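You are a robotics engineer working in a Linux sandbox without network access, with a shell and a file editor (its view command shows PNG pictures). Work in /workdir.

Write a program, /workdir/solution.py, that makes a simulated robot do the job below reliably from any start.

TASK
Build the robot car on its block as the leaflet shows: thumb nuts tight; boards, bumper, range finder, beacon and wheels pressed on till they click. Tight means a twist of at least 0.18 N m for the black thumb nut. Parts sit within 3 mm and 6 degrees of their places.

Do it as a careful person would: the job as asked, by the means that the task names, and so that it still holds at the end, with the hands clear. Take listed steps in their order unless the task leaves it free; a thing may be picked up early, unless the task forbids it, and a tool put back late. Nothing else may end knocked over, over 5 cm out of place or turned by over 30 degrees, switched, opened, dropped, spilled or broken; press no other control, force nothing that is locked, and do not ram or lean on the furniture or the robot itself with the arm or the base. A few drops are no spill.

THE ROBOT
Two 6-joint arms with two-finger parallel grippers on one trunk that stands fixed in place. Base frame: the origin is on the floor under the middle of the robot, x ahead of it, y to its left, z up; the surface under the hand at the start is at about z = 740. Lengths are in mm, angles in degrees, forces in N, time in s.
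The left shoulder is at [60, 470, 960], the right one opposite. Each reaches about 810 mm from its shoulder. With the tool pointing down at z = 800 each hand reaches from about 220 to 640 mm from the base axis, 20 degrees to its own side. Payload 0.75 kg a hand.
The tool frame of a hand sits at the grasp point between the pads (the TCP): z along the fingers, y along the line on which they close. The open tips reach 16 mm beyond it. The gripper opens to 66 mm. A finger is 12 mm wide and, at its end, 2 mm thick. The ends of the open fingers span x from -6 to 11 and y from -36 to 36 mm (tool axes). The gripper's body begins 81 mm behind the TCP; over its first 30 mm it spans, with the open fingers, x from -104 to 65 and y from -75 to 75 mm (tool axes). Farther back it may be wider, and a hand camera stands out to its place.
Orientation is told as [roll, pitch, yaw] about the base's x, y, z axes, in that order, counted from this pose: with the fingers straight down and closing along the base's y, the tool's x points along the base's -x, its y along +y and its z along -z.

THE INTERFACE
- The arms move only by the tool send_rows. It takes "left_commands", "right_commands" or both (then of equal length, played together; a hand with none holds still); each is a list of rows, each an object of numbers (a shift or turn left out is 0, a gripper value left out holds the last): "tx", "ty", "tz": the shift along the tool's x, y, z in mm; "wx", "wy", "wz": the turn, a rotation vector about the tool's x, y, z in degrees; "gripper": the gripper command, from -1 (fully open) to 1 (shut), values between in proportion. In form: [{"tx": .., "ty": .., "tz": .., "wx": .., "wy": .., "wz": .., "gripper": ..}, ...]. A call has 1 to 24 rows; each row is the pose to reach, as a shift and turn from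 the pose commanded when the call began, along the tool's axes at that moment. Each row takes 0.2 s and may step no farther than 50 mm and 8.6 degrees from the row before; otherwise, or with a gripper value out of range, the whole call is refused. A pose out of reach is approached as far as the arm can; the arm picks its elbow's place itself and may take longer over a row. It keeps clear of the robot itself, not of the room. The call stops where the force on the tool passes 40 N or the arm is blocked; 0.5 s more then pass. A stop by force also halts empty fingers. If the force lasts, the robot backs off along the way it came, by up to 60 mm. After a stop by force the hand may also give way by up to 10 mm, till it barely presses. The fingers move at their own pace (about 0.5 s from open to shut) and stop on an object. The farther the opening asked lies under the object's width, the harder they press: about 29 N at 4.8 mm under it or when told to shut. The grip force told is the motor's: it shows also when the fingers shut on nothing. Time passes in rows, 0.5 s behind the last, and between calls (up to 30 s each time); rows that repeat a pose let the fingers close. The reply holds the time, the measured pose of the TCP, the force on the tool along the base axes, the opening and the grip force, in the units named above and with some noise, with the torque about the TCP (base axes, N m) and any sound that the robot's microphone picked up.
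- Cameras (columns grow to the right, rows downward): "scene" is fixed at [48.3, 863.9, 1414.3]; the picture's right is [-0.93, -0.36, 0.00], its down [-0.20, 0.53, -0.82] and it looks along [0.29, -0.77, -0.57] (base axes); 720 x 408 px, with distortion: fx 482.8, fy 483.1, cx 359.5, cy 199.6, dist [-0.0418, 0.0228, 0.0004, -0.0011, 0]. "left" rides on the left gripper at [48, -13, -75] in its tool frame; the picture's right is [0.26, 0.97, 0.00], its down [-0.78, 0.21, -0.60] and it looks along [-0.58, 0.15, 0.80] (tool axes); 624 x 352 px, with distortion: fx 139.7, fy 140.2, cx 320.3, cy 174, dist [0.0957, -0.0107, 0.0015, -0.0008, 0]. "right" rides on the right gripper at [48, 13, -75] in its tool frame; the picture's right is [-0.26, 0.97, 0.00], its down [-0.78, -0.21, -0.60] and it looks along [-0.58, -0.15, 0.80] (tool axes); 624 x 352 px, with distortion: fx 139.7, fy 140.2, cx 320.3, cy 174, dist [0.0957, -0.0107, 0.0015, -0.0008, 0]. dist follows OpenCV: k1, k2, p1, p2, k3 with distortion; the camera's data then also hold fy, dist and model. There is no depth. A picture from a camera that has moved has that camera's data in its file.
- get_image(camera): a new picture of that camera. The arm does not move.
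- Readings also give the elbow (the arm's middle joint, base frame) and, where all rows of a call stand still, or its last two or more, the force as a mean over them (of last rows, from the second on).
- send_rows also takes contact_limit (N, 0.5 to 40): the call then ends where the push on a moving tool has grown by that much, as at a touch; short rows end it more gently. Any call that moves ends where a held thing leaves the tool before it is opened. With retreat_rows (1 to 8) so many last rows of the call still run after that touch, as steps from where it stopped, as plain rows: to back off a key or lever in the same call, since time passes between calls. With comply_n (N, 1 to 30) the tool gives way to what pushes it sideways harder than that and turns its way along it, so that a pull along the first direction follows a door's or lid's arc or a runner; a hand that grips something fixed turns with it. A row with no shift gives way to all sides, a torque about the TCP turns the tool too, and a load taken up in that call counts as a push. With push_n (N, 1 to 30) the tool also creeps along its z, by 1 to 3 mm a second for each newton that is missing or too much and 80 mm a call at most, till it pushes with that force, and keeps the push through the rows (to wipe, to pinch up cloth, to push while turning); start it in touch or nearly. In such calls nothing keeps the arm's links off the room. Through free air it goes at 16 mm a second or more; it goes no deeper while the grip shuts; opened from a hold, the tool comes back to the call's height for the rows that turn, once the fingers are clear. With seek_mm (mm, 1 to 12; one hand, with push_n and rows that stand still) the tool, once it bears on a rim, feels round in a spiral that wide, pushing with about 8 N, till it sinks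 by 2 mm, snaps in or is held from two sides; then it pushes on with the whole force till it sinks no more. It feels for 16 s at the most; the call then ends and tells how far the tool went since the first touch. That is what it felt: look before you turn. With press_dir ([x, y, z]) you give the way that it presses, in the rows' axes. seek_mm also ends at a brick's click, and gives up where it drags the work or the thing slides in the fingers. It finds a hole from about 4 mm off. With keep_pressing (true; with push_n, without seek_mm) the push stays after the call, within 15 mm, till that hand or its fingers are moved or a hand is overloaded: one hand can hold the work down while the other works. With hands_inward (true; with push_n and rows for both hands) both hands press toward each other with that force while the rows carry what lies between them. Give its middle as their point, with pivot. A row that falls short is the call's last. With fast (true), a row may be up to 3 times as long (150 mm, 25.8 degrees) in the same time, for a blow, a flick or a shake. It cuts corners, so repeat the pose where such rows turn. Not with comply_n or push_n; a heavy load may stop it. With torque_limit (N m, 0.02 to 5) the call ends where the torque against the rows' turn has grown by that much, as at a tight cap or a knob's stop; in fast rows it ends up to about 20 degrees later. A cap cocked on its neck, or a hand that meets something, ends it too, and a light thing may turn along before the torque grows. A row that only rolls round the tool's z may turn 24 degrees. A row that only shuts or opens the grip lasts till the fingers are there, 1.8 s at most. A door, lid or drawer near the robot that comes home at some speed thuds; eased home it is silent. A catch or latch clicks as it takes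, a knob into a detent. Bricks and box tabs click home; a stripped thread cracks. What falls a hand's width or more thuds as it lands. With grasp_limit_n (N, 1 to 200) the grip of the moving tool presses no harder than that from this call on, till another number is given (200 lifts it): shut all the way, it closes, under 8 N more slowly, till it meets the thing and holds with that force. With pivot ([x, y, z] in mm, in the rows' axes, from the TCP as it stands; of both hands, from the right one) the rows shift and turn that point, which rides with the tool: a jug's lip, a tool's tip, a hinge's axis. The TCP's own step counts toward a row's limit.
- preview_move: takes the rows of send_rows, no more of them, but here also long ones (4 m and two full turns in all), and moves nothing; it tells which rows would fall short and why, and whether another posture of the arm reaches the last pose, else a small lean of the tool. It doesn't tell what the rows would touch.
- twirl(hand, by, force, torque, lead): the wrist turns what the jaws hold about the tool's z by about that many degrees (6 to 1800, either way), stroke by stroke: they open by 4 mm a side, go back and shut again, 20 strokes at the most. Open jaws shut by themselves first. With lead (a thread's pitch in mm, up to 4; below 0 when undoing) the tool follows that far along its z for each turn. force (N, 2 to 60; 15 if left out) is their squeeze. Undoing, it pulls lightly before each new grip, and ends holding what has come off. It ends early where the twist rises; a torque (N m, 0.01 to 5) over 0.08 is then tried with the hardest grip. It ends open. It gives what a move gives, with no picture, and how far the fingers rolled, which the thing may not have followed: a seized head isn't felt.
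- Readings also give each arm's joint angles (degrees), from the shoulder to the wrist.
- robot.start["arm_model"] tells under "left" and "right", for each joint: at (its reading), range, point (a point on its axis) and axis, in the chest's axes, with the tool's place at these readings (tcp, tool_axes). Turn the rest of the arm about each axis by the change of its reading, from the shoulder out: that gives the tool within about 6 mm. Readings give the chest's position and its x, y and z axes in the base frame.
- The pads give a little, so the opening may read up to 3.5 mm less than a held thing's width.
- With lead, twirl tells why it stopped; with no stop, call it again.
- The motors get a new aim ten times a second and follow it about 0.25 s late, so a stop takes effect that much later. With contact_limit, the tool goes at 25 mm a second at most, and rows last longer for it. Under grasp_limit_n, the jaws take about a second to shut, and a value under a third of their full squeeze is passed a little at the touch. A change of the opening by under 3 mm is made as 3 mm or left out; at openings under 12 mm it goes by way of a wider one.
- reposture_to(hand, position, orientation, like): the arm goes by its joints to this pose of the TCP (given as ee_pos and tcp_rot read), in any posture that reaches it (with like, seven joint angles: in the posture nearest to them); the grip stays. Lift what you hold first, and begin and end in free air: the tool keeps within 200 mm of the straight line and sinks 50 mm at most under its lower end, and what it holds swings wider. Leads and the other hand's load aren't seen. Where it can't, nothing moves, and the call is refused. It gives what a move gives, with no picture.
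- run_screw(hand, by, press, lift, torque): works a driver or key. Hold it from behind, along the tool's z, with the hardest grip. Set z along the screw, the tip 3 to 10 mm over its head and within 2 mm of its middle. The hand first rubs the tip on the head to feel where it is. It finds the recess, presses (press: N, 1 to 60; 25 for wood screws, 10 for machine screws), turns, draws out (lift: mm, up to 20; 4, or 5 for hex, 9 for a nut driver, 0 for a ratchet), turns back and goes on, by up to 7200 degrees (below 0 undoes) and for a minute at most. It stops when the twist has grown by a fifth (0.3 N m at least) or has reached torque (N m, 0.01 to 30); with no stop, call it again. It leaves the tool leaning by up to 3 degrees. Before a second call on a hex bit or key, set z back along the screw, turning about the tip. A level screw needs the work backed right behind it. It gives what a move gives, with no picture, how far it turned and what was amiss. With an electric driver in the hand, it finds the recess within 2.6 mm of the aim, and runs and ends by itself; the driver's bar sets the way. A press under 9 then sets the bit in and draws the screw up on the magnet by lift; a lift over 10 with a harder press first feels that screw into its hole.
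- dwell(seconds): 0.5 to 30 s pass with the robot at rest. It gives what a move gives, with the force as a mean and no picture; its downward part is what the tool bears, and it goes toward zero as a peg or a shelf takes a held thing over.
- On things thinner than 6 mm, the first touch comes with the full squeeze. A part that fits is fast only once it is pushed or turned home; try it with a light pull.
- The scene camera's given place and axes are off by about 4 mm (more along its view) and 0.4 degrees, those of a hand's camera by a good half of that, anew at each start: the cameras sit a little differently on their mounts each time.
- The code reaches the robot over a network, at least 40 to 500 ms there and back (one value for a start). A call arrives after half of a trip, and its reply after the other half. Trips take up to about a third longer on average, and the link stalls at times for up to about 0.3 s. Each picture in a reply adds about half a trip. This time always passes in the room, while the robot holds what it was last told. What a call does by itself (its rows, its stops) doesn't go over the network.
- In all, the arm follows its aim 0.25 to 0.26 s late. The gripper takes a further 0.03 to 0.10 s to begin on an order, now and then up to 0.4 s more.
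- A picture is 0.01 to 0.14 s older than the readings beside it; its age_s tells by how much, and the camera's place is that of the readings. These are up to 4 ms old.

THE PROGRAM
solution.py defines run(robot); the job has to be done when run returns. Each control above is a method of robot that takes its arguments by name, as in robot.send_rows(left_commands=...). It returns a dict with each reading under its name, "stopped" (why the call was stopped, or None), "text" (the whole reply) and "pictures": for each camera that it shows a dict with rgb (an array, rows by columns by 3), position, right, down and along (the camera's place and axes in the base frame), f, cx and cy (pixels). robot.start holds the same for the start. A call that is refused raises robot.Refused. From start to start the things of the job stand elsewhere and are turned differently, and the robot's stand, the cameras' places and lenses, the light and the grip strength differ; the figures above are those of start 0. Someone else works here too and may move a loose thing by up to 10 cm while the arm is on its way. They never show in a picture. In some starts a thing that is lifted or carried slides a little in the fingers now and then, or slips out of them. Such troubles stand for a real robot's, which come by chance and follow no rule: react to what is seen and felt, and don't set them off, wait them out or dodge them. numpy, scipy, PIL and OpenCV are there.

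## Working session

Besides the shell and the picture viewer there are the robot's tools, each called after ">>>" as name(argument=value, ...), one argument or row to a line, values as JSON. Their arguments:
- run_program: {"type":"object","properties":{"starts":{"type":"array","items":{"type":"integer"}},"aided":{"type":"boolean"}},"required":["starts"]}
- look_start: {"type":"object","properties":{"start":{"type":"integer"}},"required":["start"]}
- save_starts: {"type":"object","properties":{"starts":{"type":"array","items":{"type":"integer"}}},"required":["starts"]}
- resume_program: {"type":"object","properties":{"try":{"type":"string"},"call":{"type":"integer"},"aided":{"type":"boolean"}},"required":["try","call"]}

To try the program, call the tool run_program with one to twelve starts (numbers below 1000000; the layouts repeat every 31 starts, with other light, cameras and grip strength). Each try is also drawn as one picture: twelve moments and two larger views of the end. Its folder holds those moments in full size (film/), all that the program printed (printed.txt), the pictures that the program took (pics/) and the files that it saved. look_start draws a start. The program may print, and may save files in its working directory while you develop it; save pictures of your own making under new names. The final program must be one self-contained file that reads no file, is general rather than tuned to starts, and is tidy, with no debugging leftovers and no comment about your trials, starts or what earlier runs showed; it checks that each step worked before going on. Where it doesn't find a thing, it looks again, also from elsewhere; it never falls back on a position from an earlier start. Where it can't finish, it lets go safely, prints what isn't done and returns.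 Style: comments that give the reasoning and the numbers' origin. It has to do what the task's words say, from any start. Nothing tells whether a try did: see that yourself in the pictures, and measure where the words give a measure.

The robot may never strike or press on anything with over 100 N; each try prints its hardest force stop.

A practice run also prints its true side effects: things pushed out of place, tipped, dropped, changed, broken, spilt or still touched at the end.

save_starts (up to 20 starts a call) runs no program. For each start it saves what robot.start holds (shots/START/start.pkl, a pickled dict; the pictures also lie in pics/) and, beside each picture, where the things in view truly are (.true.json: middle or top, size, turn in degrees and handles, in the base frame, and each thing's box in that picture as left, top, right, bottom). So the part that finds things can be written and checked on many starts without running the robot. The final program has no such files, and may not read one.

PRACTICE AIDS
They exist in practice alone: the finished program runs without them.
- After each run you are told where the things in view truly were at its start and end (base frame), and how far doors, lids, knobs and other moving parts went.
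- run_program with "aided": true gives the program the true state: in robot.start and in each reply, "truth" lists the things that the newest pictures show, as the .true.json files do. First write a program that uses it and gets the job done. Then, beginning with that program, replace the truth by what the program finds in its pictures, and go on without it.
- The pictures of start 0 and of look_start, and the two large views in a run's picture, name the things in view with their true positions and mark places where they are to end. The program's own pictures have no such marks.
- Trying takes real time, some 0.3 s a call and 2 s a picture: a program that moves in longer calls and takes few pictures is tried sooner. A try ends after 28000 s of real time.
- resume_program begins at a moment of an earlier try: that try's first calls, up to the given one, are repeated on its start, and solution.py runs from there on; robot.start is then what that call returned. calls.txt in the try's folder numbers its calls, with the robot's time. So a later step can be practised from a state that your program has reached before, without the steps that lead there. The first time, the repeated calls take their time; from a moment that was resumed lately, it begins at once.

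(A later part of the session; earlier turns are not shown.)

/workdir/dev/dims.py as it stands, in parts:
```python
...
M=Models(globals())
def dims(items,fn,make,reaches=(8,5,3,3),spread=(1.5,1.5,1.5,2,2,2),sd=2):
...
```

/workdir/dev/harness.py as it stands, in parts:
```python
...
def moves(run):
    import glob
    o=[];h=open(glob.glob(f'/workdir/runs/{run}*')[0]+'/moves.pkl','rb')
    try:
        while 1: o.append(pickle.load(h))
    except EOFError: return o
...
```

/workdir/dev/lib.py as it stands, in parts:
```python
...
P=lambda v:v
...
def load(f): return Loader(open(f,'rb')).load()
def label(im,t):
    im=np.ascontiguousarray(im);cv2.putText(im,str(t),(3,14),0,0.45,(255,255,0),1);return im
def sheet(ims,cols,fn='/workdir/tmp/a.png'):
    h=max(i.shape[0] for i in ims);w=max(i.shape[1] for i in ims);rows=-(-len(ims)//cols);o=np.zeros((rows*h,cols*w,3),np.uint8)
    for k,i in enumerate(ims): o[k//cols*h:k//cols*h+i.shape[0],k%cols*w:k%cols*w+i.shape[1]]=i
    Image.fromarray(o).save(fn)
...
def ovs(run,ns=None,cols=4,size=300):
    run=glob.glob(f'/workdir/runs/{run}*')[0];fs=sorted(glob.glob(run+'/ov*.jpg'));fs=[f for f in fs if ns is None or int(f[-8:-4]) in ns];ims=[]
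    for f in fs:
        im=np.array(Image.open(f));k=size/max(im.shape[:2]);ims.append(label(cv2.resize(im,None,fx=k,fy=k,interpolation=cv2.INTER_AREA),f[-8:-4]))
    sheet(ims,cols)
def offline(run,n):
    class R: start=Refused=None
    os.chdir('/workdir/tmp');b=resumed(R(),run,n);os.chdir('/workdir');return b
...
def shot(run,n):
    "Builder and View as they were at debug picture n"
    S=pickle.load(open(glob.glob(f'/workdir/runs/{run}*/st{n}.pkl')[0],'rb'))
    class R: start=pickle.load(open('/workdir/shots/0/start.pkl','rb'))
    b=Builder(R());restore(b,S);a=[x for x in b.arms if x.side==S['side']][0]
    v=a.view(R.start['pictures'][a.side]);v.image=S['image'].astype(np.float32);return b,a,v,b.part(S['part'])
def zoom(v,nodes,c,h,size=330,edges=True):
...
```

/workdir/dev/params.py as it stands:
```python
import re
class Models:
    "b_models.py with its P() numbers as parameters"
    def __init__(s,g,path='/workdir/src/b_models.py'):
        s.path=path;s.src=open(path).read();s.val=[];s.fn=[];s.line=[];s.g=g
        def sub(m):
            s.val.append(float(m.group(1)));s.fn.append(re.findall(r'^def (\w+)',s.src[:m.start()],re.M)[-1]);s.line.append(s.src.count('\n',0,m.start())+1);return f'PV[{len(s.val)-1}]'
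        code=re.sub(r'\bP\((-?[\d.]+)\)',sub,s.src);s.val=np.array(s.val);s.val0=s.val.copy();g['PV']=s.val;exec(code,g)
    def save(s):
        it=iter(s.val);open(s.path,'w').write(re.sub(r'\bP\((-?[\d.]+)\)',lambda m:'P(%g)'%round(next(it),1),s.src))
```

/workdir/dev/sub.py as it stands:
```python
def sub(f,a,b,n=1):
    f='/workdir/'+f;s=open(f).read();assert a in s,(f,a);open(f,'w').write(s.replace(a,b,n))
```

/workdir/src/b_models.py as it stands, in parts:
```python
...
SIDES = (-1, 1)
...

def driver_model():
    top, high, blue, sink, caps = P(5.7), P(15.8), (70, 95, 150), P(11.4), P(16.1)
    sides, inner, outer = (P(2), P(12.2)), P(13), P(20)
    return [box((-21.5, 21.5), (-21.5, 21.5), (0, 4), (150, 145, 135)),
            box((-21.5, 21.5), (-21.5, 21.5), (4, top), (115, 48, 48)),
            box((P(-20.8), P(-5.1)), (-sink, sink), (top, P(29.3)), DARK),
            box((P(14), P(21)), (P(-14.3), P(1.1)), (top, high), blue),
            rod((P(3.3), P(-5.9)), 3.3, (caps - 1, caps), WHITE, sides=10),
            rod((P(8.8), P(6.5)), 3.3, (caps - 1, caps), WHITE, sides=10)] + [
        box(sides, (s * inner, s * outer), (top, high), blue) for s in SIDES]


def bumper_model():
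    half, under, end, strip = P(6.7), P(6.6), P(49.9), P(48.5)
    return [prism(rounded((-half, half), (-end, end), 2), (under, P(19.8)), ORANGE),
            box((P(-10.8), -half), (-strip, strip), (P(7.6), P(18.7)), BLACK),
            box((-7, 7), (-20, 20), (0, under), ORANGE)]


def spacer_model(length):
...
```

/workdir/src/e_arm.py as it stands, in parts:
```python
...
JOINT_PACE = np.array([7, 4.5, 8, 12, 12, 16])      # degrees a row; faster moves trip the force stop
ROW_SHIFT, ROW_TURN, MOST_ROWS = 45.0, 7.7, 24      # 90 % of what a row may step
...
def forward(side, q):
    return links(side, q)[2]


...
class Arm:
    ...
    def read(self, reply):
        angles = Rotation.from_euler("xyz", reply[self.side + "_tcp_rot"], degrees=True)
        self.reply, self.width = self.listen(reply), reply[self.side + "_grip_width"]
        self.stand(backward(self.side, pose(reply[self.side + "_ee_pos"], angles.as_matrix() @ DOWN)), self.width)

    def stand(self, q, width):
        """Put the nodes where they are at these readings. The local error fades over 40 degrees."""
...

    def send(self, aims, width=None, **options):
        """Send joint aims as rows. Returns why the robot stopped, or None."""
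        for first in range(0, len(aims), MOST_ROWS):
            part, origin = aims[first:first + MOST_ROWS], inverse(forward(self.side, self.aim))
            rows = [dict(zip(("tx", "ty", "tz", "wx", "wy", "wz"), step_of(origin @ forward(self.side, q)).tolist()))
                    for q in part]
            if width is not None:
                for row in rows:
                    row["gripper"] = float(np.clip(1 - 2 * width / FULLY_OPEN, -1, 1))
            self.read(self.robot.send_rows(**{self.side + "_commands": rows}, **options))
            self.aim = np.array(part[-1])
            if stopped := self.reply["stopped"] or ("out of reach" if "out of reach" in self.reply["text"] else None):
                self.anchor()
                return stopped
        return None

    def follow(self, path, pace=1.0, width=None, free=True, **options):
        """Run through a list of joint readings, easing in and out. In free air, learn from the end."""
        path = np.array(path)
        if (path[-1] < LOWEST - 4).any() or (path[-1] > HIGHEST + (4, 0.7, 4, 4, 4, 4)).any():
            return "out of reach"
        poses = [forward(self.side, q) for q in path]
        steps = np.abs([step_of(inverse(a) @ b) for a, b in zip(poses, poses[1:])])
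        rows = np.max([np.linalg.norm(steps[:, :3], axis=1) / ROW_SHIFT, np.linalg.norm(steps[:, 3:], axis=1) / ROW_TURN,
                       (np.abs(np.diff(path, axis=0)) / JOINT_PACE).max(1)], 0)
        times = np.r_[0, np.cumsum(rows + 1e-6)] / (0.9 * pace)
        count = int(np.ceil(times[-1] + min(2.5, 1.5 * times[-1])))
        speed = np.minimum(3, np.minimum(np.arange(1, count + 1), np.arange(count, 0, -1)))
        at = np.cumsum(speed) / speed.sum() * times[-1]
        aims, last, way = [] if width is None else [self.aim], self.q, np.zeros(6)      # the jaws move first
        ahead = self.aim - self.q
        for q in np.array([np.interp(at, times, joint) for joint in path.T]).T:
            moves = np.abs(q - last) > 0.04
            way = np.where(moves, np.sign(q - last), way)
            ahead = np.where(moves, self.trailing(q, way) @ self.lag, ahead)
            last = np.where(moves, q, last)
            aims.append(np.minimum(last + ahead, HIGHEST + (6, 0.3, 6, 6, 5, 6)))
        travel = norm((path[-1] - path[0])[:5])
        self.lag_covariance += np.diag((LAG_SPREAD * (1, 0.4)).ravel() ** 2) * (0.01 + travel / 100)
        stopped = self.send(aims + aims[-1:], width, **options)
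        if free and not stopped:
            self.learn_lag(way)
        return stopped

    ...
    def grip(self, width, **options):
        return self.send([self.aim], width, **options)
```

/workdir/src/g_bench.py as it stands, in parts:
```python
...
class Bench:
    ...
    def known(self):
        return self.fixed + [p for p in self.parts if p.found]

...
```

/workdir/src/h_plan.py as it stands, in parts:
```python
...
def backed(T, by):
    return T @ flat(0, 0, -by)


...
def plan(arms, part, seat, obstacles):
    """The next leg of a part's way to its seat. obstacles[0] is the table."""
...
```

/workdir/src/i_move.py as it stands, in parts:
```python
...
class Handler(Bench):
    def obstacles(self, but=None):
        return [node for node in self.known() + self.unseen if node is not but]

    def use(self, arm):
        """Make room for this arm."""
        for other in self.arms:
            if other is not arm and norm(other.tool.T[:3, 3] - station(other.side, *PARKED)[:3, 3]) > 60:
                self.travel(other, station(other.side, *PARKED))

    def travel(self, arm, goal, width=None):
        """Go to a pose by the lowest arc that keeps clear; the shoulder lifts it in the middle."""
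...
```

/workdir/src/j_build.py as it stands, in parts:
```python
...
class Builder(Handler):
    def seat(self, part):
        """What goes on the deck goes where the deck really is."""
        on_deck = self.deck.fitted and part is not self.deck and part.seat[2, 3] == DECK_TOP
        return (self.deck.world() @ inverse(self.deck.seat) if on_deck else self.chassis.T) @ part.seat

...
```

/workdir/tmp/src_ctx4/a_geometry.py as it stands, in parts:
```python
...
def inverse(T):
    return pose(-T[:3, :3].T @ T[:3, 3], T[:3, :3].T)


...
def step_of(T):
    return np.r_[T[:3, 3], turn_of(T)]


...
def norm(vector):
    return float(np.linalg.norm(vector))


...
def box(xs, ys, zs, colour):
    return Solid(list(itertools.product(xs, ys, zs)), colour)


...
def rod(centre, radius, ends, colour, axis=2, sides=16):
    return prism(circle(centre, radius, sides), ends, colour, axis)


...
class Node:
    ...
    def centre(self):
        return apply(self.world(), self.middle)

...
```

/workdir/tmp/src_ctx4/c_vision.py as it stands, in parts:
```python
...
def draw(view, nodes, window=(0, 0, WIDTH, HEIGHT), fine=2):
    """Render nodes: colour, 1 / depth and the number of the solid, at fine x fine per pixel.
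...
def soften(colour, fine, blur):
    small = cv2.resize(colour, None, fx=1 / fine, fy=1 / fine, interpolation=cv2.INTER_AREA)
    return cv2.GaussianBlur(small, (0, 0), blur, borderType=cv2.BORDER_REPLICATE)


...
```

>>> run_program(
  starts=[1,3,4,5],
)

```text
start 1: the program ran to its end; ended at 716 s after 366 calls; force stops 0; side effects: none; picture: runs/044_start1/film.png
truly, at the start (base frame, mm): drive motor middle [597.0, 78.0, 751.0], turned 173.0 degrees; drive motor middle [595.0, -166.0, 751.0], turned -10.0 degrees; motor clamp middle [421.0, 56.0, 749.0], turned -70.0 degrees; cell pack middle [320.0, 140.0, 755.0], turned 15.0 degrees; short spacer middle [264.0, 2.0, 746.0], turned 125.0 degrees; long spacer middle [532.0, -205.0, 760.0], turned 170.0 degrees; car deck middle [465.0, -426.0, 771.0], turned -91.0 degrees; purple battery middle [361.0, 229.0, 763.0], turned -107.0 degrees; kit wheel middle [592.0, 182.0, 773.0], turned 107.0 degrees; kit wheel middle [595.0, -281.0, 773.0], turned 76.0 degrees; driver board middle [504.0, 198.0, 755.0], turned 19.0 degrees; bumper middle [358.0, -141.0, 751.0], turned -128.0 degrees; black thumb nut middle [521.0, 74.0, 747.0], turned 122.0 degrees; black thumb nut middle [684.0, -313.0, 747.0], turned -119.0 degrees; kit breadboard middle [243.0, -217.0, 745.0], turned 14.0 degrees; controller board middle [503.0, -288.0, 750.0], turned -98.0 degrees
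truly, at the end (base frame, mm): drive motor middle [570.0, -4.0, 795.0], turned 156.0 degrees; motor clamp middle [587.0, -49.0, 810.0], turned -91.0 degrees; cell pack middle [518.0, -49.0, 799.0], turned 90.0 degrees; car deck middle [511.0, -50.0, 835.0], turned -90.0 degrees; purple battery middle [361.0, 229.0, 763.0], turned -107.0 degrees; kit wheel middle [592.0, 182.0, 773.0], turned 107.0 degrees; kit wheel middle [595.0, -281.0, 773.0], turned 76.0 degrees; driver board middle [471.0, -49.0, 799.0], turned -91.0 degrees; bumper middle [408.0, -49.0, 794.0], turned -89.0 degrees; black thumb nut middle [437.0, -49.0, 835.0], turned 41.0 degrees; black thumb nut middle [684.0, -313.0, 747.0], turned -119.0 degrees; kit breadboard middle [243.0, -217.0, 745.0], turned 14.0 degrees; controller board middle [503.0, -288.0, 750.0], turned -98.0 degrees; range finder middle [480.0, -195.0, 749.0], turned -7.0 degrees; beacon middle [424.0, -328.0, 749.0], turned 24.0 degrees; car chassis middle [512.0, -49.0, 802.0], turned -90.0 degrees
FAILED the jaws missed the front nut

start 3: the program crashed; ended at 449 s after 230 calls; force stops 0; side effects: kc driver is still touched; picture: runs/044_start3/film.png
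truly, at the start (base frame, mm): drive motor middle [505.0, 70.0, 751.0], turned -155.0 degrees; drive motor middle [557.0, -218.0, 751.0], turned 9.0 degrees; motor clamp middle [380.0, 217.0, 749.0], turned 165.0 degrees; cell pack middle [481.0, 251.0, 755.0], turned 69.0 degrees; short spacer middle [560.0, -130.0, 746.0], turned -157.0 degrees; long spacer middle [503.0, 173.0, 760.0], turned -116.0 degrees; car deck middle [546.0, -458.0, 771.0], turned -66.0 degrees; purple battery middle [508.0, 345.0, 763.0], turned 5.0 degrees; kit wheel middle [658.0, 139.0, 773.0], turned 77.0 degrees; kit wheel middle [603.0, -292.0, 773.0], turned 123.0 degrees; driver board middle [596.0, 214.0, 755.0], turned -36.0 degrees; bumper middle [651.0, 312.0, 750.0], turned 18.0 degrees; black thumb nut middle [605.0, 36.0, 747.0], turned -139.0 degrees; black thumb nut middle [291.0, -42.0, 747.0], turned 111.0 degrees; kit breadboard middle [313.0, -138.0, 745.0], turned 83.0 degrees; controller board middle [458.0, -274.0, 750.0], turned -117.0 degrees
truly, at the end (base frame, mm): drive motor middle [570.0, -4.0, 795.0], turned 178.0 degrees; drive motor middle [570.0, -95.0, 795.0], turned -3.0 degrees; motor clamp middle [586.0, -50.0, 810.0], turned 91.0 degrees; cell pack middle [517.0, -50.0, 799.0], turned 90.0 degrees; short spacer middle [560.0, -130.0, 746.0], turned -157.0 degrees; long spacer middle [503.0, 173.0, 760.0], turned -116.0 degrees; car deck middle [546.0, -458.0, 771.0], turned -66.0 degrees; kit wheel middle [658.0, 139.0, 773.0], turned 77.0 degrees; kit wheel middle [603.0, -292.0, 773.0], turned 123.0 degrees; driver board middle [473.0, -46.0, 827.0], turned -90.0 degrees; bumper middle [408.0, -50.0, 794.0], turned -90.0 degrees; black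 thumb nut middle [605.0, 36.0, 747.0], turned -139.0 degrees; black thumb nut middle [291.0, -42.0, 747.0], turned 111.0 degrees; kit breadboard middle [313.0, -138.0, 745.0], turned 83.0 degrees; controller board middle [458.0, -274.0, 750.0], turned -117.0 degrees; range finder middle [344.0, -218.0, 749.0], turned 166.0 degrees
at)):
                      ~~~~~~~~~^^^^^^^^^^^^^^^^^^^^^^^
  File "solution.py", line 1830, in pecks
    self.go(arm, above(max(entry - 9, -2), beside), 0.1, free=False)
    ~~~~~~~^^^^^^^^^^^^^^^^^^^^^^^^^^^^^^^^^^^^^^^^^^^^^^^^^^^^^^^^^
  File "solution.py", line 1615, in go
    self.check(arm, arm.follow(arm.line(goal), pace, free=free))
    ~~~~~~~~~~^^^^^^^^^^^^^^^^^^^^^^^^^^^^^^^^^^^^^^^^^^^^^^^^^^
  File "solution.py", line 1612, in check
    raise Failed(f"the {arm.side} arm was stopped ({stopped})")
<run_path>.Failed: the left arm was stopped (out of reach)

During handling of the above exception, another exception occurred:

Traceback (most recent call last):
  File "solution.py", line 2068, in run
    try: b.build();note('DONE')
         ~~~~~~~^^
  File "solution.py", line 1974, in build
    self.assemble()
    ~~~~~~~~~~~~~^^
  File "solution.py", line 1979, in assemble
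    self.install(part)
    ~~~~~~~~~~~~^^^^^^
  File "solution.py", line 1793, in install
    self.withdraw(leg)
    ~~~~~~~~~~~~~^^^^^
  File "solution.py", line 1802, in withdraw
    return self.set_down(arm, leg.start)
           ~~~~~~~~~~~~~^^^^^^^^^^^^^^^^
  File "solution.py", line 1749, in set_down
    self.travel(arm, self.holding(arm, shifted(T, Z * LIFT)))
    ~~~~~~~~~~~^^^^^^^^^^^^^^^^^^^^^^^^^^^^^^^^^^^^^^^^^^^^^^
  File "solution.py", line 1606, in travel
    self.check(arm, arm.follow(best[1], width=width))
                    ~~~~~~~~~~^^^^^^^^^^^^^^^^^^^^^^
  File "solution.py", line 991, in follow
    stopped = self.send(aims + aims[-1:], width, **options)
  File "solution.py", line 2052, in send
    q0,a0=a.q.copy(),a.aim.copy();r=_send(a,aims,width,**kw)
                                    ~~~~~^^^^^^^^^^^^^^^^^^^
  File "solution.py", line 961, in send
    self.read(self.robot.send_rows(**{self.side + "_commands": rows}, **options))
              ~~~~~~~~~~~~~~~~~~~~^^^^^^^^^^^^^^^^^^^^^^^^^^^^^^^^^^^^^^^^^^^^^^
  File "solution.py", line 1995, in call
    r=getattr(s.robot,name)(**kw);s.n+=1
Refused: row 10 steps farther than a row can; nothing moved

start 4: the program crashed; ended at 182 s after 84 calls; force stops 0; side effects: none; picture: runs/044_start4/film.png
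truly, at the start (base frame, mm): drive motor middle [550.0, 125.0, 751.0], turned -154.0 degrees; drive motor middle [599.0, -192.0, 751.0], turned -1.0 degrees; motor clamp middle [527.0, 263.0, 749.0], turned -70.0 degrees; cell pack middle [229.0, 111.0, 755.0], turned 85.0 degrees; short spacer middle [305.0, 82.0, 746.0], turned -130.0 degrees; long spacer middle [431.0, -182.0, 760.0], turned 27.0 degrees; car deck middle [514.0, -429.0, 771.0], turned -92.0 degrees; purple battery middle [305.0, 323.0, 763.0], turned -142.0 degrees; kit wheel middle [487.0, 55.0, 773.0], turned 90.0 degrees; kit wheel middle [691.0, -242.0, 773.0], turned 91.0 degrees; driver board middle [494.0, 387.0, 755.0], turned 133.0 degrees; bumper middle [380.0, 87.0, 750.0], turned -92.0 degrees; black thumb nut middle [495.0, -144.0, 747.0], turned 128.0 degrees; black thumb nut middle [311.0, -299.0, 747.0], turned 150.0 degrees; kit breadboard middle [331.0, -158.0, 745.0], turned 135.0 degrees; controller board middle [497.0, -233.0, 750.0], turned 86.0 degrees
truly, at the end (base frame, mm): drive motor middle [570.0, -5.0, 795.0], turned 145.0 degrees; drive motor middle [599.0, -192.0, 751.0], turned -1.0 degrees; motor clamp middle [527.0, 263.0, 749.0], turned -70.0 degrees; cell pack middle [229.0, 111.0, 755.0], turned 85.0 degrees; short spacer middle [305.0, 82.0, 746.0], turned -130.0 degrees; long spacer middle [431.0, -182.0, 760.0], turned 27.0 degrees; car deck middle [514.0, -429.0, 771.0], turned -92.0 degrees; kit wheel middle [487.0, 55.0, 773.0], turned 90.0 degrees; kit wheel middle [691.0, -242.0, 773.0], turned 91.0 degrees; driver board middle [494.0, 387.0, 755.0], turned 133.0 degrees; bumper middle [380.0, 87.0, 750.0], turned -92.0 degrees; black thumb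 nut middle [495.0, -144.0, 747.0], turned 128.0 degrees; black thumb nut middle [311.0, -299.0, 747.0], turned 150.0 degrees; kit breadboard middle [331.0, -158.0, 745.0], turned 135.0 degrees; controller board middle [497.0, -233.0, 750.0], turned 86.0 degrees; range finder middle [299.0, -69.0, 749.0], turned 66.0 degrees
Traceback (most recent call last):
  File "solution.py", line 2068, in run
    try: b.build();note('DONE')
         ~~~~~~~^^
  File "solution.py", line 1974, in build
    self.assemble()
    ~~~~~~~~~~~~~^^
  File "solution.py", line 1979, in assemble
    self.install(part)
    ~~~~~~~~~~~~^^^^^^
  File "solution.py", line 1784, in install
    self.pick(part, leg)
    ~~~~~~~~~^^^^^^^^^^^
  File "solution.py", line 1705, in pick
    self.travel(arm, backed(part.T @ hold, STANDOFF), grip.opening)
    ~~~~~~~~~~~^^^^^^^^^^^^^^^^^^^^^^^^^^^^^^^^^^^^^^^^^^^^^^^^^^^^
  File "solution.py", line 1606, in travel
    self.check(arm, arm.follow(best[1], width=width))
                    ~~~~~~~~~~^^^^^^^^^^^^^^^^^^^^^^
  File "solution.py", line 991, in follow
    stopped = self.send(aims + aims[-1:], width, **options)
  File "solution.py", line 2052, in send
    q0,a0=a.q.copy(),a.aim.copy();r=_send(a,aims,width,**kw)
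                                    ~~~~~^^^^^^^^^^^^^^^^^^^
  File "solution.py", line 961, in send
    self.read(self.robot.send_rows(**{self.side + "_commands": rows}, **options))
              ~~~~~~~~~~~~~~~~~~~~^^^^^^^^^^^^^^^^^^^^^^^^^^^^^^^^^^^^^^^^^^^^^^
  File "solution.py", line 1995, in call
    r=getattr(s.robot,name)(**kw);s.n+=1
Refused: row 10 steps farther than a row can; nothing moved

start 5: the program crashed; ended at 563 s after 276 calls; force stops 0; side effects: none; picture: runs/044_start5/film.png
truly, at the start (base frame, mm): drive motor middle [632.0, 171.0, 751.0], turned -161.0 degrees; drive motor middle [590.0, -53.0, 751.0], turned 5.0 degrees; motor clamp middle [348.0, 182.0, 749.0], turned -117.0 degrees; cell pack middle [430.0, 158.0, 755.0], turned -17.0 degrees; long spacer middle [455.0, 287.0, 760.0], turned -10.0 degrees; car deck middle [527.0, -312.0, 771.0], turned -90.0 degrees; purple battery middle [256.0, 290.0, 763.0], turned 4.0 degrees; kit wheel middle [621.0, 249.0, 773.0], turned 86.0 degrees; kit wheel middle [544.0, -186.0, 773.0], turned 114.0 degrees; driver board middle [483.0, 345.0, 755.0], turned -162.0 degrees; bumper middle [318.0, 435.0, 750.0], turned -152.0 degrees; black thumb nut middle [419.0, -183.0, 747.0], turned 155.0 degrees; black thumb nut middle [467.0, -32.0, 747.0], turned 123.0 degrees; kit breadboard middle [283.0, -128.0, 745.0], turned 151.0 degrees; controller board middle [313.0, -240.0, 750.0], turned -44.0 degrees; range finder middle [637.0, -420.0, 749.0], turned -125.0 degrees
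truly, at the end (base frame, mm): drive motor middle [571.0, 95.0, 795.0], turned 129.0 degrees; drive motor middle [570.0, 5.0, 795.0], turned 49.0 degrees; motor clamp middle [587.0, 51.0, 809.0], turned -90.0 degrees; cell pack middle [518.0, 50.0, 799.0], turned -90.0 degrees; short spacer middle [587.0, 50.0, 817.0], turned -111.0 degrees; car deck middle [512.0, 51.0, 835.0], turned -90.0 degrees; purple battery middle [256.0, 290.0, 763.0], turned 4.0 degrees; kit wheel middle [621.0, 249.0, 773.0], turned 86.0 degrees; kit wheel middle [544.0, -186.0, 773.0], turned 114.0 degrees; bumper middle [409.0, 51.0, 794.0], turned -91.0 degrees; black thumb nut middle [419.0, -183.0, 747.0], turned 155.0 degrees; black thumb nut middle [467.0, -32.0, 747.0], turned 123.0 degrees; kit breadboard middle [283.0, -128.0, 745.0], turned 151.0 degrees; controller board middle [313.0, -240.0, 750.0], turned -44.0 degrees; range finder middle [637.0, -420.0, 749.0], turned -125.0 degrees; car chassis middle [513.0, 50.0, 802.0], turned -90.0 degrees
Trying again: the cell pack isn't where it was.
Traceback (most recent call last):
  File "solution.py", line 2068, in run
    try: b.build();note('DONE')
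         ~~~~~~~^^
  File "solution.py", line 1974, in build
    self.assemble()
    ~~~~~~~~~~~~~^^
  File "solution.py", line 1979, in assemble
    self.install(part)
    ~~~~~~~~~~~~^^^^^^
  File "solution.py", line 1784, in install
    self.pick(part, leg)
    ~~~~~~~~~^^^^^^^^^^^
  File "solution.py", line 1705, in pick
    self.travel(arm, backed(part.T @ hold, STANDOFF), grip.opening)
    ~~~~~~~~~~~^^^^^^^^^^^^^^^^^^^^^^^^^^^^^^^^^^^^^^^^^^^^^^^^^^^^
  File "solution.py", line 1606, in travel
    self.check(arm, arm.follow(best[1], width=width))
                    ~~~~~~~~~~^^^^^^^^^^^^^^^^^^^^^^
  File "solution.py", line 991, in follow
    stopped = self.send(aims + aims[-1:], width, **options)
  File "solution.py", line 2052, in send
    q0,a0=a.q.copy(),a.aim.copy();r=_send(a,aims,width,**kw)
                                    ~~~~~^^^^^^^^^^^^^^^^^^^
  File "solution.py", line 961, in send
    self.read(self.robot.send_rows(**{self.side + "_commands": rows}, **options))
              ~~~~~~~~~~~~~~~~~~~~^^^^^^^^^^^^^^^^^^^^^^^^^^^^^^^^^^^^^^^^^^^^^^
  File "solution.py", line 1995, in call
    r=getattr(s.robot,name)(**kw);s.n+=1
Refused: row 10 steps farther than a row can; nothing moved
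```

```bash
cd /workdir; for d in runs/044*; do echo "== $d"; grep -E "TROUBLE|FAILED|DONE|SLID|room|travel" $d/notes.txt | cut -c1-150; grep checkpoint $d/notes.txt | tail -1; done
```

```text
== runs/044_start1
SLID motor clamp 0.15 0.33 [-1.65 -0.09  0.02 -0.05 -0.14  0.19]
FAILED the jaws missed the front nut
== checkpoint 283 deck
== runs/044_start3
travel left 28 -4.21
SLID driver board 0.15 0.20 [ 1.99 -0.02  1.04 -0.01 15.83  0.03]
TROUBLE the left arm was stopped (out of reach)
== checkpoint 213 bumper
== runs/044_start4
== checkpoint 83 left motor
== runs/044_start5
TROUBLE the cell pack isn't where it was
travel left 28 -0.55
SLID driver board 0.20 0.27 [-3.24  0.26  0.7   0.15 -2.59  0.11]
== checkpoint 275 deck
```

```bash
cd /workdir && cat >> dev/lib.py <<'E'
def dry(b):
    "make sends only record"
    b.sent=[]
    for a in b.arms:
        def snd(aims,width=None,a=a,**k):
            b.sent.append((a.side,a.aim.copy(),np.array(aims)));a.aim=np.array(aims[-1]);a.stand(a.aim.copy(),a.width if width is None else width)
        a.send=snd
    return b
E
python - <<'E'
exec(open('/workdir/dev/lib.py').read())
b=dry(offline('044_start4',83));p=b.parts[1];leg=plan(b.arms,p,b.seat(p),b.obstacles(p));b.use(leg.arm);b.travel(leg.arm,backed(leg.start@leg.grip.T,45),30)
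for side,a0,aims in b.sent:
    Ps=[forward(side,q) for q in [a0,*aims]];st=np.array([step_of(inverse(a)@c) for a,c in zip(Ps,Ps[1:])]);rv=np.array([step_of(inverse(Ps[0])@c) for c in Ps])
    print(side,np.linalg.norm(st[:,:3],axis=1).round(),'\n',np.linalg.norm(st[:,3:],axis=1).round(1),'\n',np.linalg.norm(np.diff(rv[:,3:],axis=0),axis=1).round(1),'\n',np.linalg.norm(rv[:,3:],axis=1).round())
E
grep -v '^  #' runs/044_start4/notes.txt | tail -12 | cut -c1-150
```

```text
right [ 0. 12. 24. 28. 30. 36. 36. 36. 35. 51. 24. 12.  0.] 
 [0.  1.  2.  1.5 1.8 3.1 2.9 2.7 3.  5.  2.2 1.1 0. ] 
 [0.  1.  2.  1.5 1.8 3.1 2.9 2.7 3.  5.  2.2 1.1 0. ] 
 [ 0.  0.  1.  3.  4.  4.  4.  6.  9. 12. 16. 18. 19. 19.]
there? left motor 0.29 else 0.65 0.30 0.11 0.14
gripping left motor [ 0.61 -0.17  0.44]
width 17.20 18.20
leg left motor right 8.61 True lean [48, 48] [ 4.  0. 14.]
there? left motor 0.51 else 0.53 0.24 0.92 5.96
gripping left motor [-0.18  0.01  0.28]
width 17.20 18.20
peck [0 0] [-0.04  0.47  1.87]
lowered 1.57
placed left motor 0.33 [0.79 0.53]
== checkpoint 83 left motor
leg right motor right 4.96 True lean [30, 30] [ 4.  0. 14.]
```

```bash
cd /workdir && python - <<'E'
exec(open('/workdir/dev/sub.py').read())
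sub('src/e_arm.py','''        """Send joint aims as rows. Returns why the robot stopped, or None."""
''','''        """Send joint aims as rows, in halves where they are too long. Returns why the robot stopped, or None."""
        aims = [q for a, b in zip([self.aim, *aims], aims)
                for q in ([(a + b) / 2, b] if self.rows(a, b) > 1.07 else [b])]
''')
sub('src/e_arm.py','''    def send(self, aims''','''    def rows(self, a, b):
        """How many rows the tool needs between two sets of joint angles."""
        six = step_of(inverse(forward(self.side, a)) @ forward(self.side, b))
        return max(norm(six[:3]) / ROW_SHIFT, norm(six[3:]) / ROW_TURN)

    def send(self, aims''')
sub('src/e_arm.py','''        poses = [forward(self.side, q) for q in path]
        steps = np.abs([step_of(inverse(a) @ b) for a, b in zip(poses, poses[1:])])
        rows = np.max([np.linalg.norm(steps[:, :3], axis=1) / ROW_SHIFT, np.linalg.norm(steps[:, 3:], axis=1) / ROW_TURN,
                       (np.abs(np.diff(path, axis=0)) / JOINT_PACE).max(1)], 0)
        times = np.r_[0, np.cumsum(rows + 1e-6)] / (0.9 * pace)''','''        rows = [max(self.rows(a, b), *np.abs(b - a) / JOINT_PACE, 1e-6) for a, b in zip(path, path[1:])]
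        times = np.r_[0, np.cumsum(rows)] / (0.9 * pace)''')
E
echo ---1; tail -22 runs/044_start1/notes.txt | cut -c1-150; echo ---3; awk '/checkpoint 213/{f=1} f' runs/044_start3/notes.txt | cut -c1-150; echo ---5; grep -v '^  #' runs/044_start5/notes.txt | grep -v glance | cut -c1-130 | head -70
```

```text
---1
lowered 6.14
  #307 see 0.77/60 deck 0.59 tool [-0.3 -0.3 -0.1 0.0 0.0 0.0] part [0.4 0.7 0.0 -0.1 0.1 0.1]
placed front nut 0.77 [1.16 0.52]
  #307 see 0.75/61 deck 0.60 tool [-0.0 -0.0 0.0 -0.0 0.0 0.0] part [0.0 -1.0 0.0 0.0 0.0 -0.0]
stroke right 0.00 -156 -460 5.94
  #310 see 0.52/54 deck 0.74 tool [0.4 -0.3 -0.3 -0.0 0.0 0.1] part [-0.2 -0.1 0.5 0.0 -0.0 -0.0]
304 None 6.45 24.40 [0.08] [-0.64 -0.22  0.49]
  #318 see 0.40/63 deck 0.67 tool [-0.6 -0.9 -0.5 -0.0 0.0 -0.1] part [0.1 -0.2 0.0 0.0 0.0 -0.0]
304 None 5.63 24.60 [0.05] [-0.5   0.55  0.99]
  #325 see 0.43/64 deck 0.67 tool [-0.7 -1.0 -0.3 0.0 0.0 0.0] part [0.0 -0.1 -0.1 0.0 -0.0 -0.0]
304 None 4.74 24.90 [0.01] [-0.28 -1.1   0.08]
  #332 see 0.43/68 deck 0.68 tool [-0.4 -0.8 -0.4 -0.0 0.0 0.1] part [0.0 -0.1 0.1 0.0 -0.0 0.0]
304 None 4.03 24.90 [0.09] [ 0.19 -0.3   0.78]
  #339 see 0.38/67 deck 0.65 tool [-0.6 -0.6 -0.4 0.1 0.0 -0.2] part [-0.0 -0.1 0.4 0.0 -0.0 0.0]
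304 None 3.63 24.60 [0.03] [0.05 0.46 1.97]
  #346 see 0.35/66 deck 0.66 tool [-0.5 -0.6 -0.4 0.0 0.0 -0.1] part [0.0 -0.1 0.0 0.0 0.0 -0.0]
304 None 2.82 24.40 [0.06] [-0.19 -0.27  1.54]
  #353 see 0.32/69 deck 0.64 tool [-1.1 -0.7 -0.4 0.1 0.0 -0.2] part [0.1 -0.2 0.3 0.0 0.0 -0.0]
304 None 2.24 24.20 [0.05] [ 0.01 -0.13  2.17]
  #360 see 0.32/69 deck 0.65 tool [-0.5 -0.5 -0.6 0.0 0.0 0.0] part [0.1 -0.2 -0.2 0.0 0.0 0.0]
304 stopped in row 19 (right hand): the held thing left the tool; the commanded pose is now the measured one 1.23 0.00 [nan] [-13.78  14.25  -2.3 ]
FAILED the jaws missed the front nut
---3
== checkpoint 213 bumper
leg driver board left 9.60 True lean [36, 36] [0.  0.  5.5]
there? driver board 0.38 else 0.52 0.38 0.05 0.25
  #215 see 0.36/189 block 0.46 tool [0.1 0.0 -0.0 0.0 0.0 -0.0] part [0.1 -0.0 -0.0 0.0 -0.0 0.0]
  #217 see 0.27/215 block 0.00 tool [-0.0 0.0 0.0 -0.0 -0.0 -0.0] part [-0.1 0.3 0.0 0.0 -0.0 -0.8]
gripping driver board [ 1.45  2.   -0.33]
width 42.10 43
  #224 see 0.39/216 block 0.00 tool [0.0 0.0 0.0 0.0 0.0 0.0] part [-0.5 -0.1 -0.3 0.0 0.2 0.0]
  #226 see 0.20/198 cell  0.55 tool [-0.4 -0.3 -0.0 0.0 0.0 -0.0] part [-0.0 -0.2 0.3 -0.1 -0.8 0.2]
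SLID driver board 0.15 0.20 [ 1.99 -0.02  1.04 -0.01 15.83  0.03]
  #228 see 0.16/206 cell  0.56 tool [-0.1 0.2 -0.1 0.0 0.0 -0.0] part [-0.0 0.0 0.1 -0.0 -0.5 0.0]
TROUBLE the left arm was stopped (out of reach)
---5
chassis right 0.58 [490.5  46.  783.8   0.    0.  -12. ] 0.53 [  0.32  -0.15   0.4   -1.31   0.94  -0.42 -17.59  -1.37   1.15] 0.7
chassis left 0.61 [508.5  50.5 783.8   0.    0.   -3. ] 0.64 [  0.29  -0.14   0.13   0.19   0.18  -0.51 -24.37  -8.82   0.2 ] 0.70
leaflet 0.84 0.33 [674. 108. 740.   0.   0.  -2.] [676.87 107.02 740.23  -1.22  -0.53  -4.14]
find deck 0.60 0.66 [ 505. -316.  771.] 0
find breadboard 0.75 0.51 [ 261. -131.  745.] -119
find left wheel 0.66 0.69 [599. 245. 773.] -4
find right wheel 0.63 0.63 [ 523. -190.  772.] 24
find cell pack 0.60 0.60 [408. 154. 755.] 73
find controller board 0.44 0.63 [ 291. -244.  750.] 46
find right motor 0.60 0.47 [569. -57. 751.] 4
find bumper 0.54 0.59 [296. 431. 750.] -62
find motor clamp 0.53 0.47 [326. 178. 749.] 152
find range finder 0.62 0.62 [ 615. -424.  749.] 49
find left motor 0.57 0.38 [610. 167. 751.] 21
find front nut 0.69 0.72 [446. -36. 747.] 1
find driver board 0.42 0.42 [462. 341. 755.] -72
find long spacer 0.63 0.49 [433. 283. 760.] -1
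find beacon 0.60 0.67 [391. -56. 749.] -166
find rear nut 0.53 0.83 [ 398. -187.  747.] 179
find short spacer 0.68 0.66 [539. 482. 747.] 1
find battery 0.39 0.48 [235. 286. 764.] 93
== checkpoint 47 found
leg left motor left 9.10 True lean [30, 30] [ 9.  0. 16.]
there? left motor 0.48 else 0.63 0.47 0.05 0.06
gripping left motor [-0.15  0.11  0.3 ]
width 17.20 18.20
peck [0 0] [0.05 0.82 0.24]
lowered 0.02
placed left motor 0.49 [0.76 0.17]
== checkpoint 67 left motor
leg right motor right 16.05 False lean [36, 36] [ 4.  0. 14.]
there? right motor 0.34 else 0.69 0.05 6.53 15.17
gripping right motor [-0.6  -0.01  0.53]
width 17.30 18.20
leg right motor right 9.68 True lean [54, 54] [ 4.  0. 14.]
there? right motor 0.56 else 0.45 0.43 0.42 1.71
gripping right motor [ 0.25  1.05 -0.25]
width 17.20 18.20
peck [0 0] [0.87 1.29 7.39]
peck [0 0] [-0.21  0.58  1.47]
lowered 1.28
placed right motor 0.43 [0.66 0.44]
== checkpoint 108 right motor
leg cell pack left 5.18 True lean [18, 18] [ 0.  0. 17.]
there? cell pack 0.00 else 0.19 0.11 79.21 47.83
TROUBLE the cell pack isn't where it was
seek cell pack 0 0.56 0.72 [466. 193. 755.]
seek cell pack 0 0.22 0.06 [462. 206. 755.]
seek cell pack 0 0.25 0.22 [481. 188. 755.]
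seek cell pack 1 0.60 0.60 [466. 193. 755.]
seek cell pack 1 0.40 0.23 [455. 195. 755.]
seek cell pack 1 0.32 0.20 [480. 188. 755.]
seek cell pack 2 0.42 0.09 [460. 194. 769.]
seek cell pack 2 0.39 0.14 [475. 184. 769.]
seek cell pack 2 0.07 0.09 [446. 193. 769.]
seek cell pack 3 0.64 0.71 [466. 193. 755.]
seek cell pack 3 0.23 0.22 [485. 187. 755.]
seek cell pack 3 0.28 0.28 [455. 197. 755.]
leg cell pack left 5.11 True lean [18, 18] [ 0.  0. 17.]
there? cell pack 0.73 else 0.61 0.72 0.03 0.08
gripping cell pack [-0.1   0.49 -0.16]
width 30.30 29.60
peck [0 0] [-0.79 -0.55  1.26]
lowered -0.44
placed cell pack 0.52 [1.06 0.79]
== checkpoint 140 cell pack
leg motor clamp left 9.01 True lean [48, 48] [0. 0. 7.]
there? motor clamp 0.40 else 0.54 0.40 0.16 0.16
gripping motor clamp [-0.14 -0.45 -0.21]
width 21.10 22.40
```

```bash
cd /workdir && grep -A16 -E "^#### 36[3-6] " runs/044_start1/log.txt | grep -E "####|stopped|right_(ee|tcp|contact|wrist|grip|joint)|heard" | cut -c1-150; python - <<'E'
exec(open('/workdir/dev/lib.py').read())
for m in moves('044_start1')[-3:]: print(m['n'],len(m['aims']),m['a0'],m['aims'][-1],m['q'])
ovs('044_start3',[215,217,224,226,228],5,260)
E
```

```text
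#### 363 send_rows {'right_commands': 1} 
right_ee_pos: [436.3, -52.0, 853.3]
right_tcp_rot: [-1.4, -0.8, -161.9]
right_contact_force: [15.0, 16.8, -3.1]
right_wrist_torque: [-0.16, 0.04, 0.0]
right_grip_width: 31.2
#### 364 send_rows {'right_commands': 24} 
right_ee_pos: [440.0, -47.7, 853.0]
right_tcp_rot: [1.2, -0.2, 51.7]
right_contact_force: [-12.4, -14.3, 0.1]
right_wrist_torque: [0.29, -0.12, 0.41]
right_grip_width: 24.9
right_grip_force: 30.7
right_joint angles: [47.6, 51.4, 0.0, 47.8, 1.2, 80.7, -4.4]
#### 365 send_rows {'right_commands': 24} 
right_ee_pos: [452.3, -68.5, 855.2]
right_tcp_rot: [-1.1, 0.3, -75.4]
right_contact_force: [-9.7, -11.2, -2.0]
right_wrist_torque: [0.12, -0.25, 0.0]
right_grip_width: 0.0
right_grip_force: 22.5
right_joint angles: [45.4, 50.1, 0.0, 49.9, 0.9, 80.8, 120.6]
#### 366 reposture_to {'hand': 'right', 'position': [456.02293502335675, -64.63164993719522, 870.0967998702758], 'orientation': [0.4494384955981923, 1
right_ee_pos: [452.8, -67.6, 855.8]
right_tcp_rot: [-0.9, 0.4, -75.3]
right_contact_force: [-10.6, -11.0, -2.6]
right_wrist_torque: [0.19, -0.28, -0.04]
right_grip_width: 0.0
right_grip_force: 22.7
right_joint angles: [45.4, 50.1, 0.0, 49.7, 0.9, 80.7, 120.6]
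359 49 [  47.41   48.08   49.62    1.48   80.03 -150.93] [ 47.2   48.2   49.27   1.44  80.11 153.28] [ 47.32  50.24  50.13   1.36  80.08 152.98]
363 49 [ 47.2   48.2   49.27   1.44  80.11 153.28] [  47.39   48.03   49.88    1.61   79.8  -151.15] [  47.43   49.8    50.81    1.64   79.41 -150.96]
366 49 [  47.39   48.03   49.88    1.61   79.8  -151.15] [ 47.15  48.2   49.55   1.45  79.93 153.04] [ 45.41  50.21  49.53   0.81  80.83 120.57]
```

View /workdir/tmp/a.png

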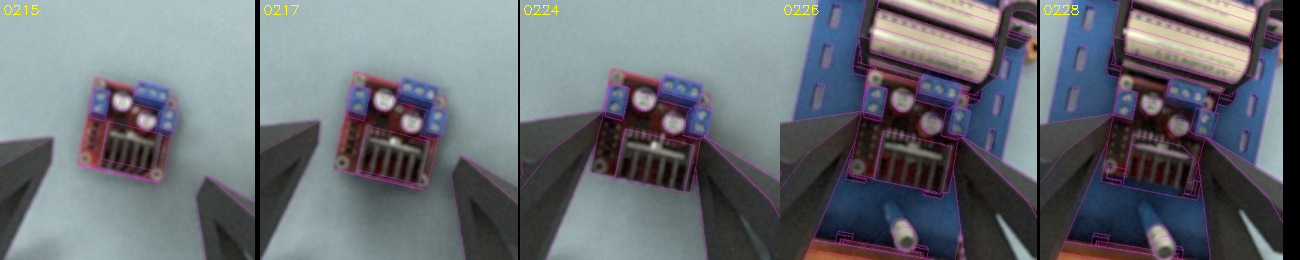

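```bash
cd /workdir && for d in runs/03[0-5]*; do echo $d $(grep -c torque_limit $d/log.txt) $(grep -c "torque grew" $d/log.txt); done; grep -h "torque_limit" runs/03[0-5]*/log.txt | sed 's/.*{//' | sed 's/commands.: [0-9]*//' | sort | uniq -c; grep -B1 -A1 "torque grew" runs/03[0-5]*/notes.txt | cut -c1-220; python - <<'E'
import glob,re,pickle,collections,numpy as np
A=collections.defaultdict(list)
for d in glob.glob('/workdir/runs/044*')+glob.glob('/workdir/runs/043*'):
    for l in open(d+'/notes.txt'):
        m=re.match(r'  #(\d+) see ([\d.]+)/(\d+)',l)
        if m:
            S=pickle.load(open(f'{d}/st{m[1]}.pkl','rb'));held=any(a[2] for a in S['arms']);A[S['part'],held].append(float(m[2]))
for k in sorted(A): print(k,np.percentile(A[k],[0,25,50,100]).round(2),len(A[k]))
E
```

```text
runs/030_start0 0 0
runs/031_start0 0 0
runs/032_start0 0 0
runs/033_start0 39 1
runs/034_start0 0 0
runs/035_start0 0 0
     39 'left_, 'torque_limit': 0.15} 
runs/033_start0/notes.txt-6 ([437.0, 50.0, 835.0], -105.0, 0)
runs/033_start0/notes.txt:  2 stopped in row 6 (left hand): the torque grew by the amount asked; the commanded pose is now the measured one -29.79 0.00 -0.22 ['stopped in row 6 (left hand): the torque grew by the amount 
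runs/033_start0/notes.txt-== checkpoint 407 snug
('battery', False) [0.58 0.6  0.62 0.7 ] 4
('battery', True) [0.38 0.39 0.4  0.59] 6
('beacon', False) [0.52 0.53 0.54 0.61] 4
('beacon', True) [0.43 0.44 0.45 0.59] 3
('bumper', False) [0.43 0.56 0.58 0.76] 15
('bumper', True) [0.45 0.49 0.52 0.71] 11
('cell pack', False) [0.43 0.48 0.52 0.71] 12
('cell pack', True) [0.32 0.38 0.44 0.61] 9
('deck', False) [0.64 0.65 0.68 0.73] 8
('deck', True) [0.5  0.53 0.55 0.59] 8
('driver board', False) [0.21 0.23 0.33 0.47] 13
('driver board', True) [0.16 0.24 0.25 0.39] 11
('front nut', False) [0.32 0.37 0.43 0.77] 12
('front nut', True) [0.67 0.68 0.7  0.72] 3
('left motor', False) [0.24 0.3  0.4  0.55] 22
('left motor', True) [0.28 0.34 0.38 0.48] 16
('left wheel', False) [0.66 0.67 0.7  0.74] 4
('left wheel', True) [0.68 0.72 0.75 0.75] 3
('long spacer', False) [0.3  0.33 0.41 0.5 ] 8
('long spacer', True) [0.38 0.38 0.4  0.55] 6
('motor clamp', False) [0.29 0.34 0.38 0.46] 18
('motor clamp', True) [0.24 0.3  0.34 0.5 ] 15
('range finder', False) [0.37 0.51 0.65 0.68] 7
('range finder', True) [0.45 0.48 0.53 0.6 ] 6
('right motor', False) [0.31 0.42 0.44 0.56] 15
('right motor', True) [0.28 0.39 0.47 0.49] 11
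('right wheel', False) [0.75 0.75 0.76 0.76] 4
('right wheel', True) [0.71 0.74 0.76 0.77] 3
('short spacer', False) [0.4  0.47 0.48 0.55] 8
('short spacer', True) [0.55 0.61 0.62 0.66] 6
```

```bash
cd /workdir && cat >> dev/lib.py <<'E'
def shots(pat,name,held=None,fitted=False):
    o=[]
    for f in sorted(glob.glob(f'/workdir/runs/{pat}*/st*.pkl')):
        S=pickle.load(open(f,'rb'))
        if name in S['part'] and held in (None,any(a[2] for a in S['arms'])): o.append((f.split('/')[-2],int(f.split('st')[-1][:-4])))
    return o
def drawn(v,nodes,c,h,size=330):
    w=copy.copy(v);w.image=soften(draw(v,nodes)[0],2,.6);return zoom(w,[],c,h,size,False)
E
python - <<'E'
exec(open('/workdir/dev/lib.py').read())
L=shots('044','driver');print(L);top=[];bot=[]
for r,n in [L[i] for i in (2,3,9,12)]:
    b,a,v,p=shot(r,n);nodes=b.known()+a.fingers;top.append(label(zoom(v,nodes,p.centre(),36,330,False),f'{r[-1]} {n}'));bot.append(drawn(v,nodes,p.centre(),36))
sheet(top+bot,4)
E
```

```text
[('044_start1', 187), ('044_start1', 189), ('044_start1', 196), ('044_start1', 198), ('044_start1', 202), ('044_start1', 205), ('044_start1', 207), ('044_start1', 212), ('044_start1', 214), ('044_start1', 216), ('044_start1', 226), ('044_start3', 215), ('044_start3', 217), ('044_start3', 224), ('044_start3', 226), ('044_start3', 228), ('044_start5', 185), ('044_start5', 187), ('044_start5', 193), ('044_start5', 195), ('044_start5', 197), ('044_start5', 213)]
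```

View /workdir/tmp/a.png

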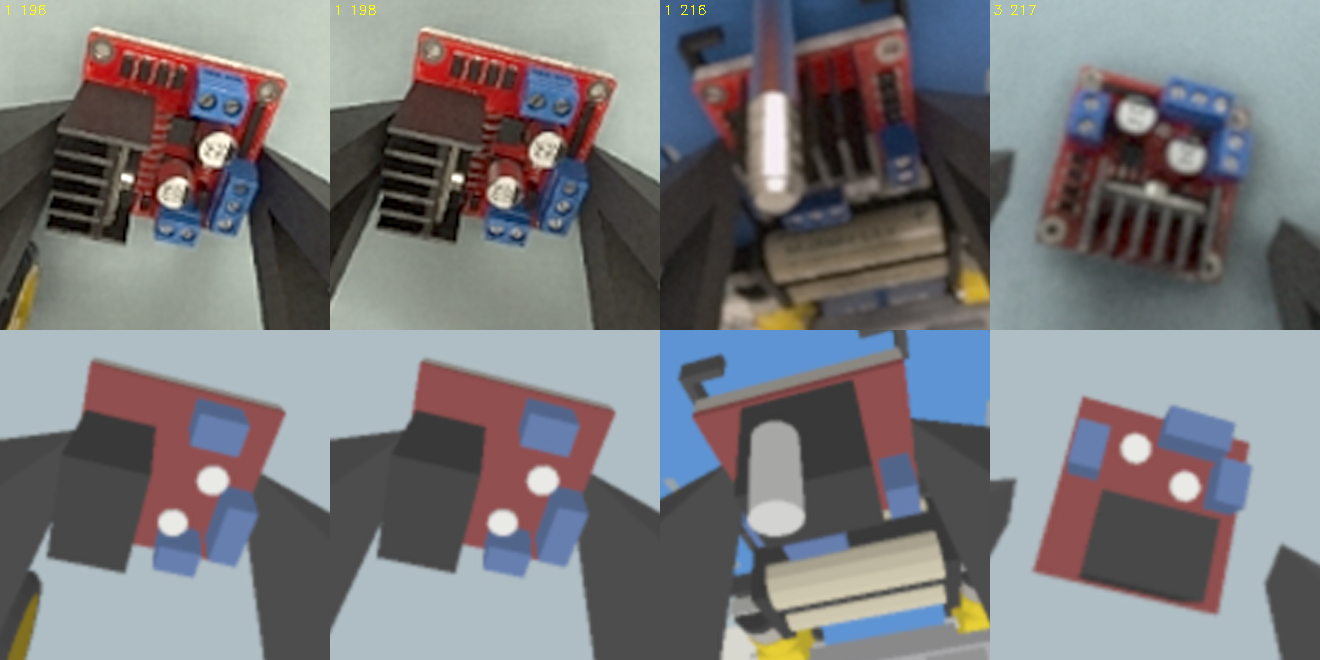

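```bash
cd /workdir && python - <<'E'
s=open('/workdir/src/b_models.py').read()
a=s.index('def driver_model');b=s.index('def bumper_model')
s=s[:a]+'''def driver_model():
    half, top, high, blue, sink, caps = P(21.5), P(5.7), P(15.8), (62, 98, 165), P(11), P(16.1)
    sides, inner, outer, ring, radius = (P(2), P(12.2)), P(13), P(20), P(18.3), P(3.9)
    tips, spine, peak, paint = P(-20.8), P(-8.2), P(29.3), (top, top + 0.05)
    fins = [((tips, spine), (y - 0.55, y + 0.55)) for y in np.linspace(-sink, sink, 6)] + [((spine, P(-6.2)), (-sink, sink))]
    diodes, near, far = (P(-13), P(0.5)), P(14.3), P(18.3)
    return ([box((-half, half), (-half, half), (0, top - 1.5), (200, 190, 175)),
             box((-half, half), (-half, half), (top - 1.5, top), (140, 44, 44)),
             box((P(14), P(21)), (P(-14.3), P(1.1)), (top, high), blue)]
            + [box(xs, ys, zs, colour) for xs, ys in fins
               for zs, colour in (((top, peak - 0.05), (50, 42, 42)), ((peak - 0.05, peak), (105, 100, 95)))]
            + [rod(centre, radius, zs, colour, sides=10) for centre in ((P(3.3), P(-5.9)), (P(8.8), P(6.5)))
               for zs, colour in (((top, caps - 0.05), (85, 50, 50)), ((caps - 0.05, caps), (205, 203, 195)))]
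            + [box(sides, (s * inner, s * outer), (top, high), blue) for s in SIDES]
            + [box(diodes, (s * near, s * far), paint, (70, 42, 42)) for s in SIDES]
            + [rod((a * ring, b * ring), 2.6, paint, (150, 140, 130), sides=8) for a in SIDES for b in SIDES])


'''+s[b:]
open('/workdir/src/b_models.py','w').write(s)
exec(open('/workdir/dev/dims.py').read())
L=[x for x in shots('044','driver')+shots('025','driver') if x!=('044_start3',228)];it=[]
for r,n in L:
    b,a,v,p=shot(r,n);it.append((v,b.known()+a.fingers,p))
dims(it,'driver_model',driver_model,(5,4,3,3),spread=(1,1,1,1,1,1),sd=1.2);np.save('/workdir/tmp/pv.npy',M.val)
ims=[label(zoom(v,nodes,p.centre(),36,260),L[i][1]) for i in (2,9,12,14,18) for v,nodes,p in [it[i]]]
for name,h,idx in(('clamp',60,(1,3,9,12,16)),('left motor',42,(1,3,9,12,20))):
    L=shots('044',name)
    for r,n in [L[i] for i in idx]:
        b,a,v,p=shot(r,n);ims.append(label(zoom(v,b.known()+a.fingers,p.centre(),h,260),f'{r[-1]} {n}'))
sheet(ims,5)
E
```

```text
agree [0.37 0.35 0.3  0.31 0.39 0.33 0.25 0.27 0.26 0.24 0.25 0.34 0.28 0.32 0.2  0.37 0.32 0.27 0.35 0.32 0.26 0.39 0.36 0.35 0.34 0.34 0.25]
was [ 21.5   5.7  15.8  11.   16.1   2.   12.2  13.   20.   18.3   3.9 -20.8  -8.2  29.3  -6.2 -13.    0.5  14.3  18.3  14.   21.  -14.3   1.1   3.3  -5.9   8.8   6.5]
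now [ 21.56   5.94  15.68  11.    14.72   1.64  12.13  13.1   20.26  18.46   4.09 -21.23 -10.87  29.48  -7.3  -13.87   1.05  14.9   18.73  13.96  20.71 -14.48   1.36   3.49  -6.19   9.44   6.59]
sd  [0.06 0.21 0.26 0.05 0.28 0.16 0.18 0.1  0.1  0.09 0.05 0.12 0.14 0.24 0.24 0.19 0.16 0.09 0.09 0.17 0.15 0.18 0.2  0.15 0.1  0.16 0.09]
```

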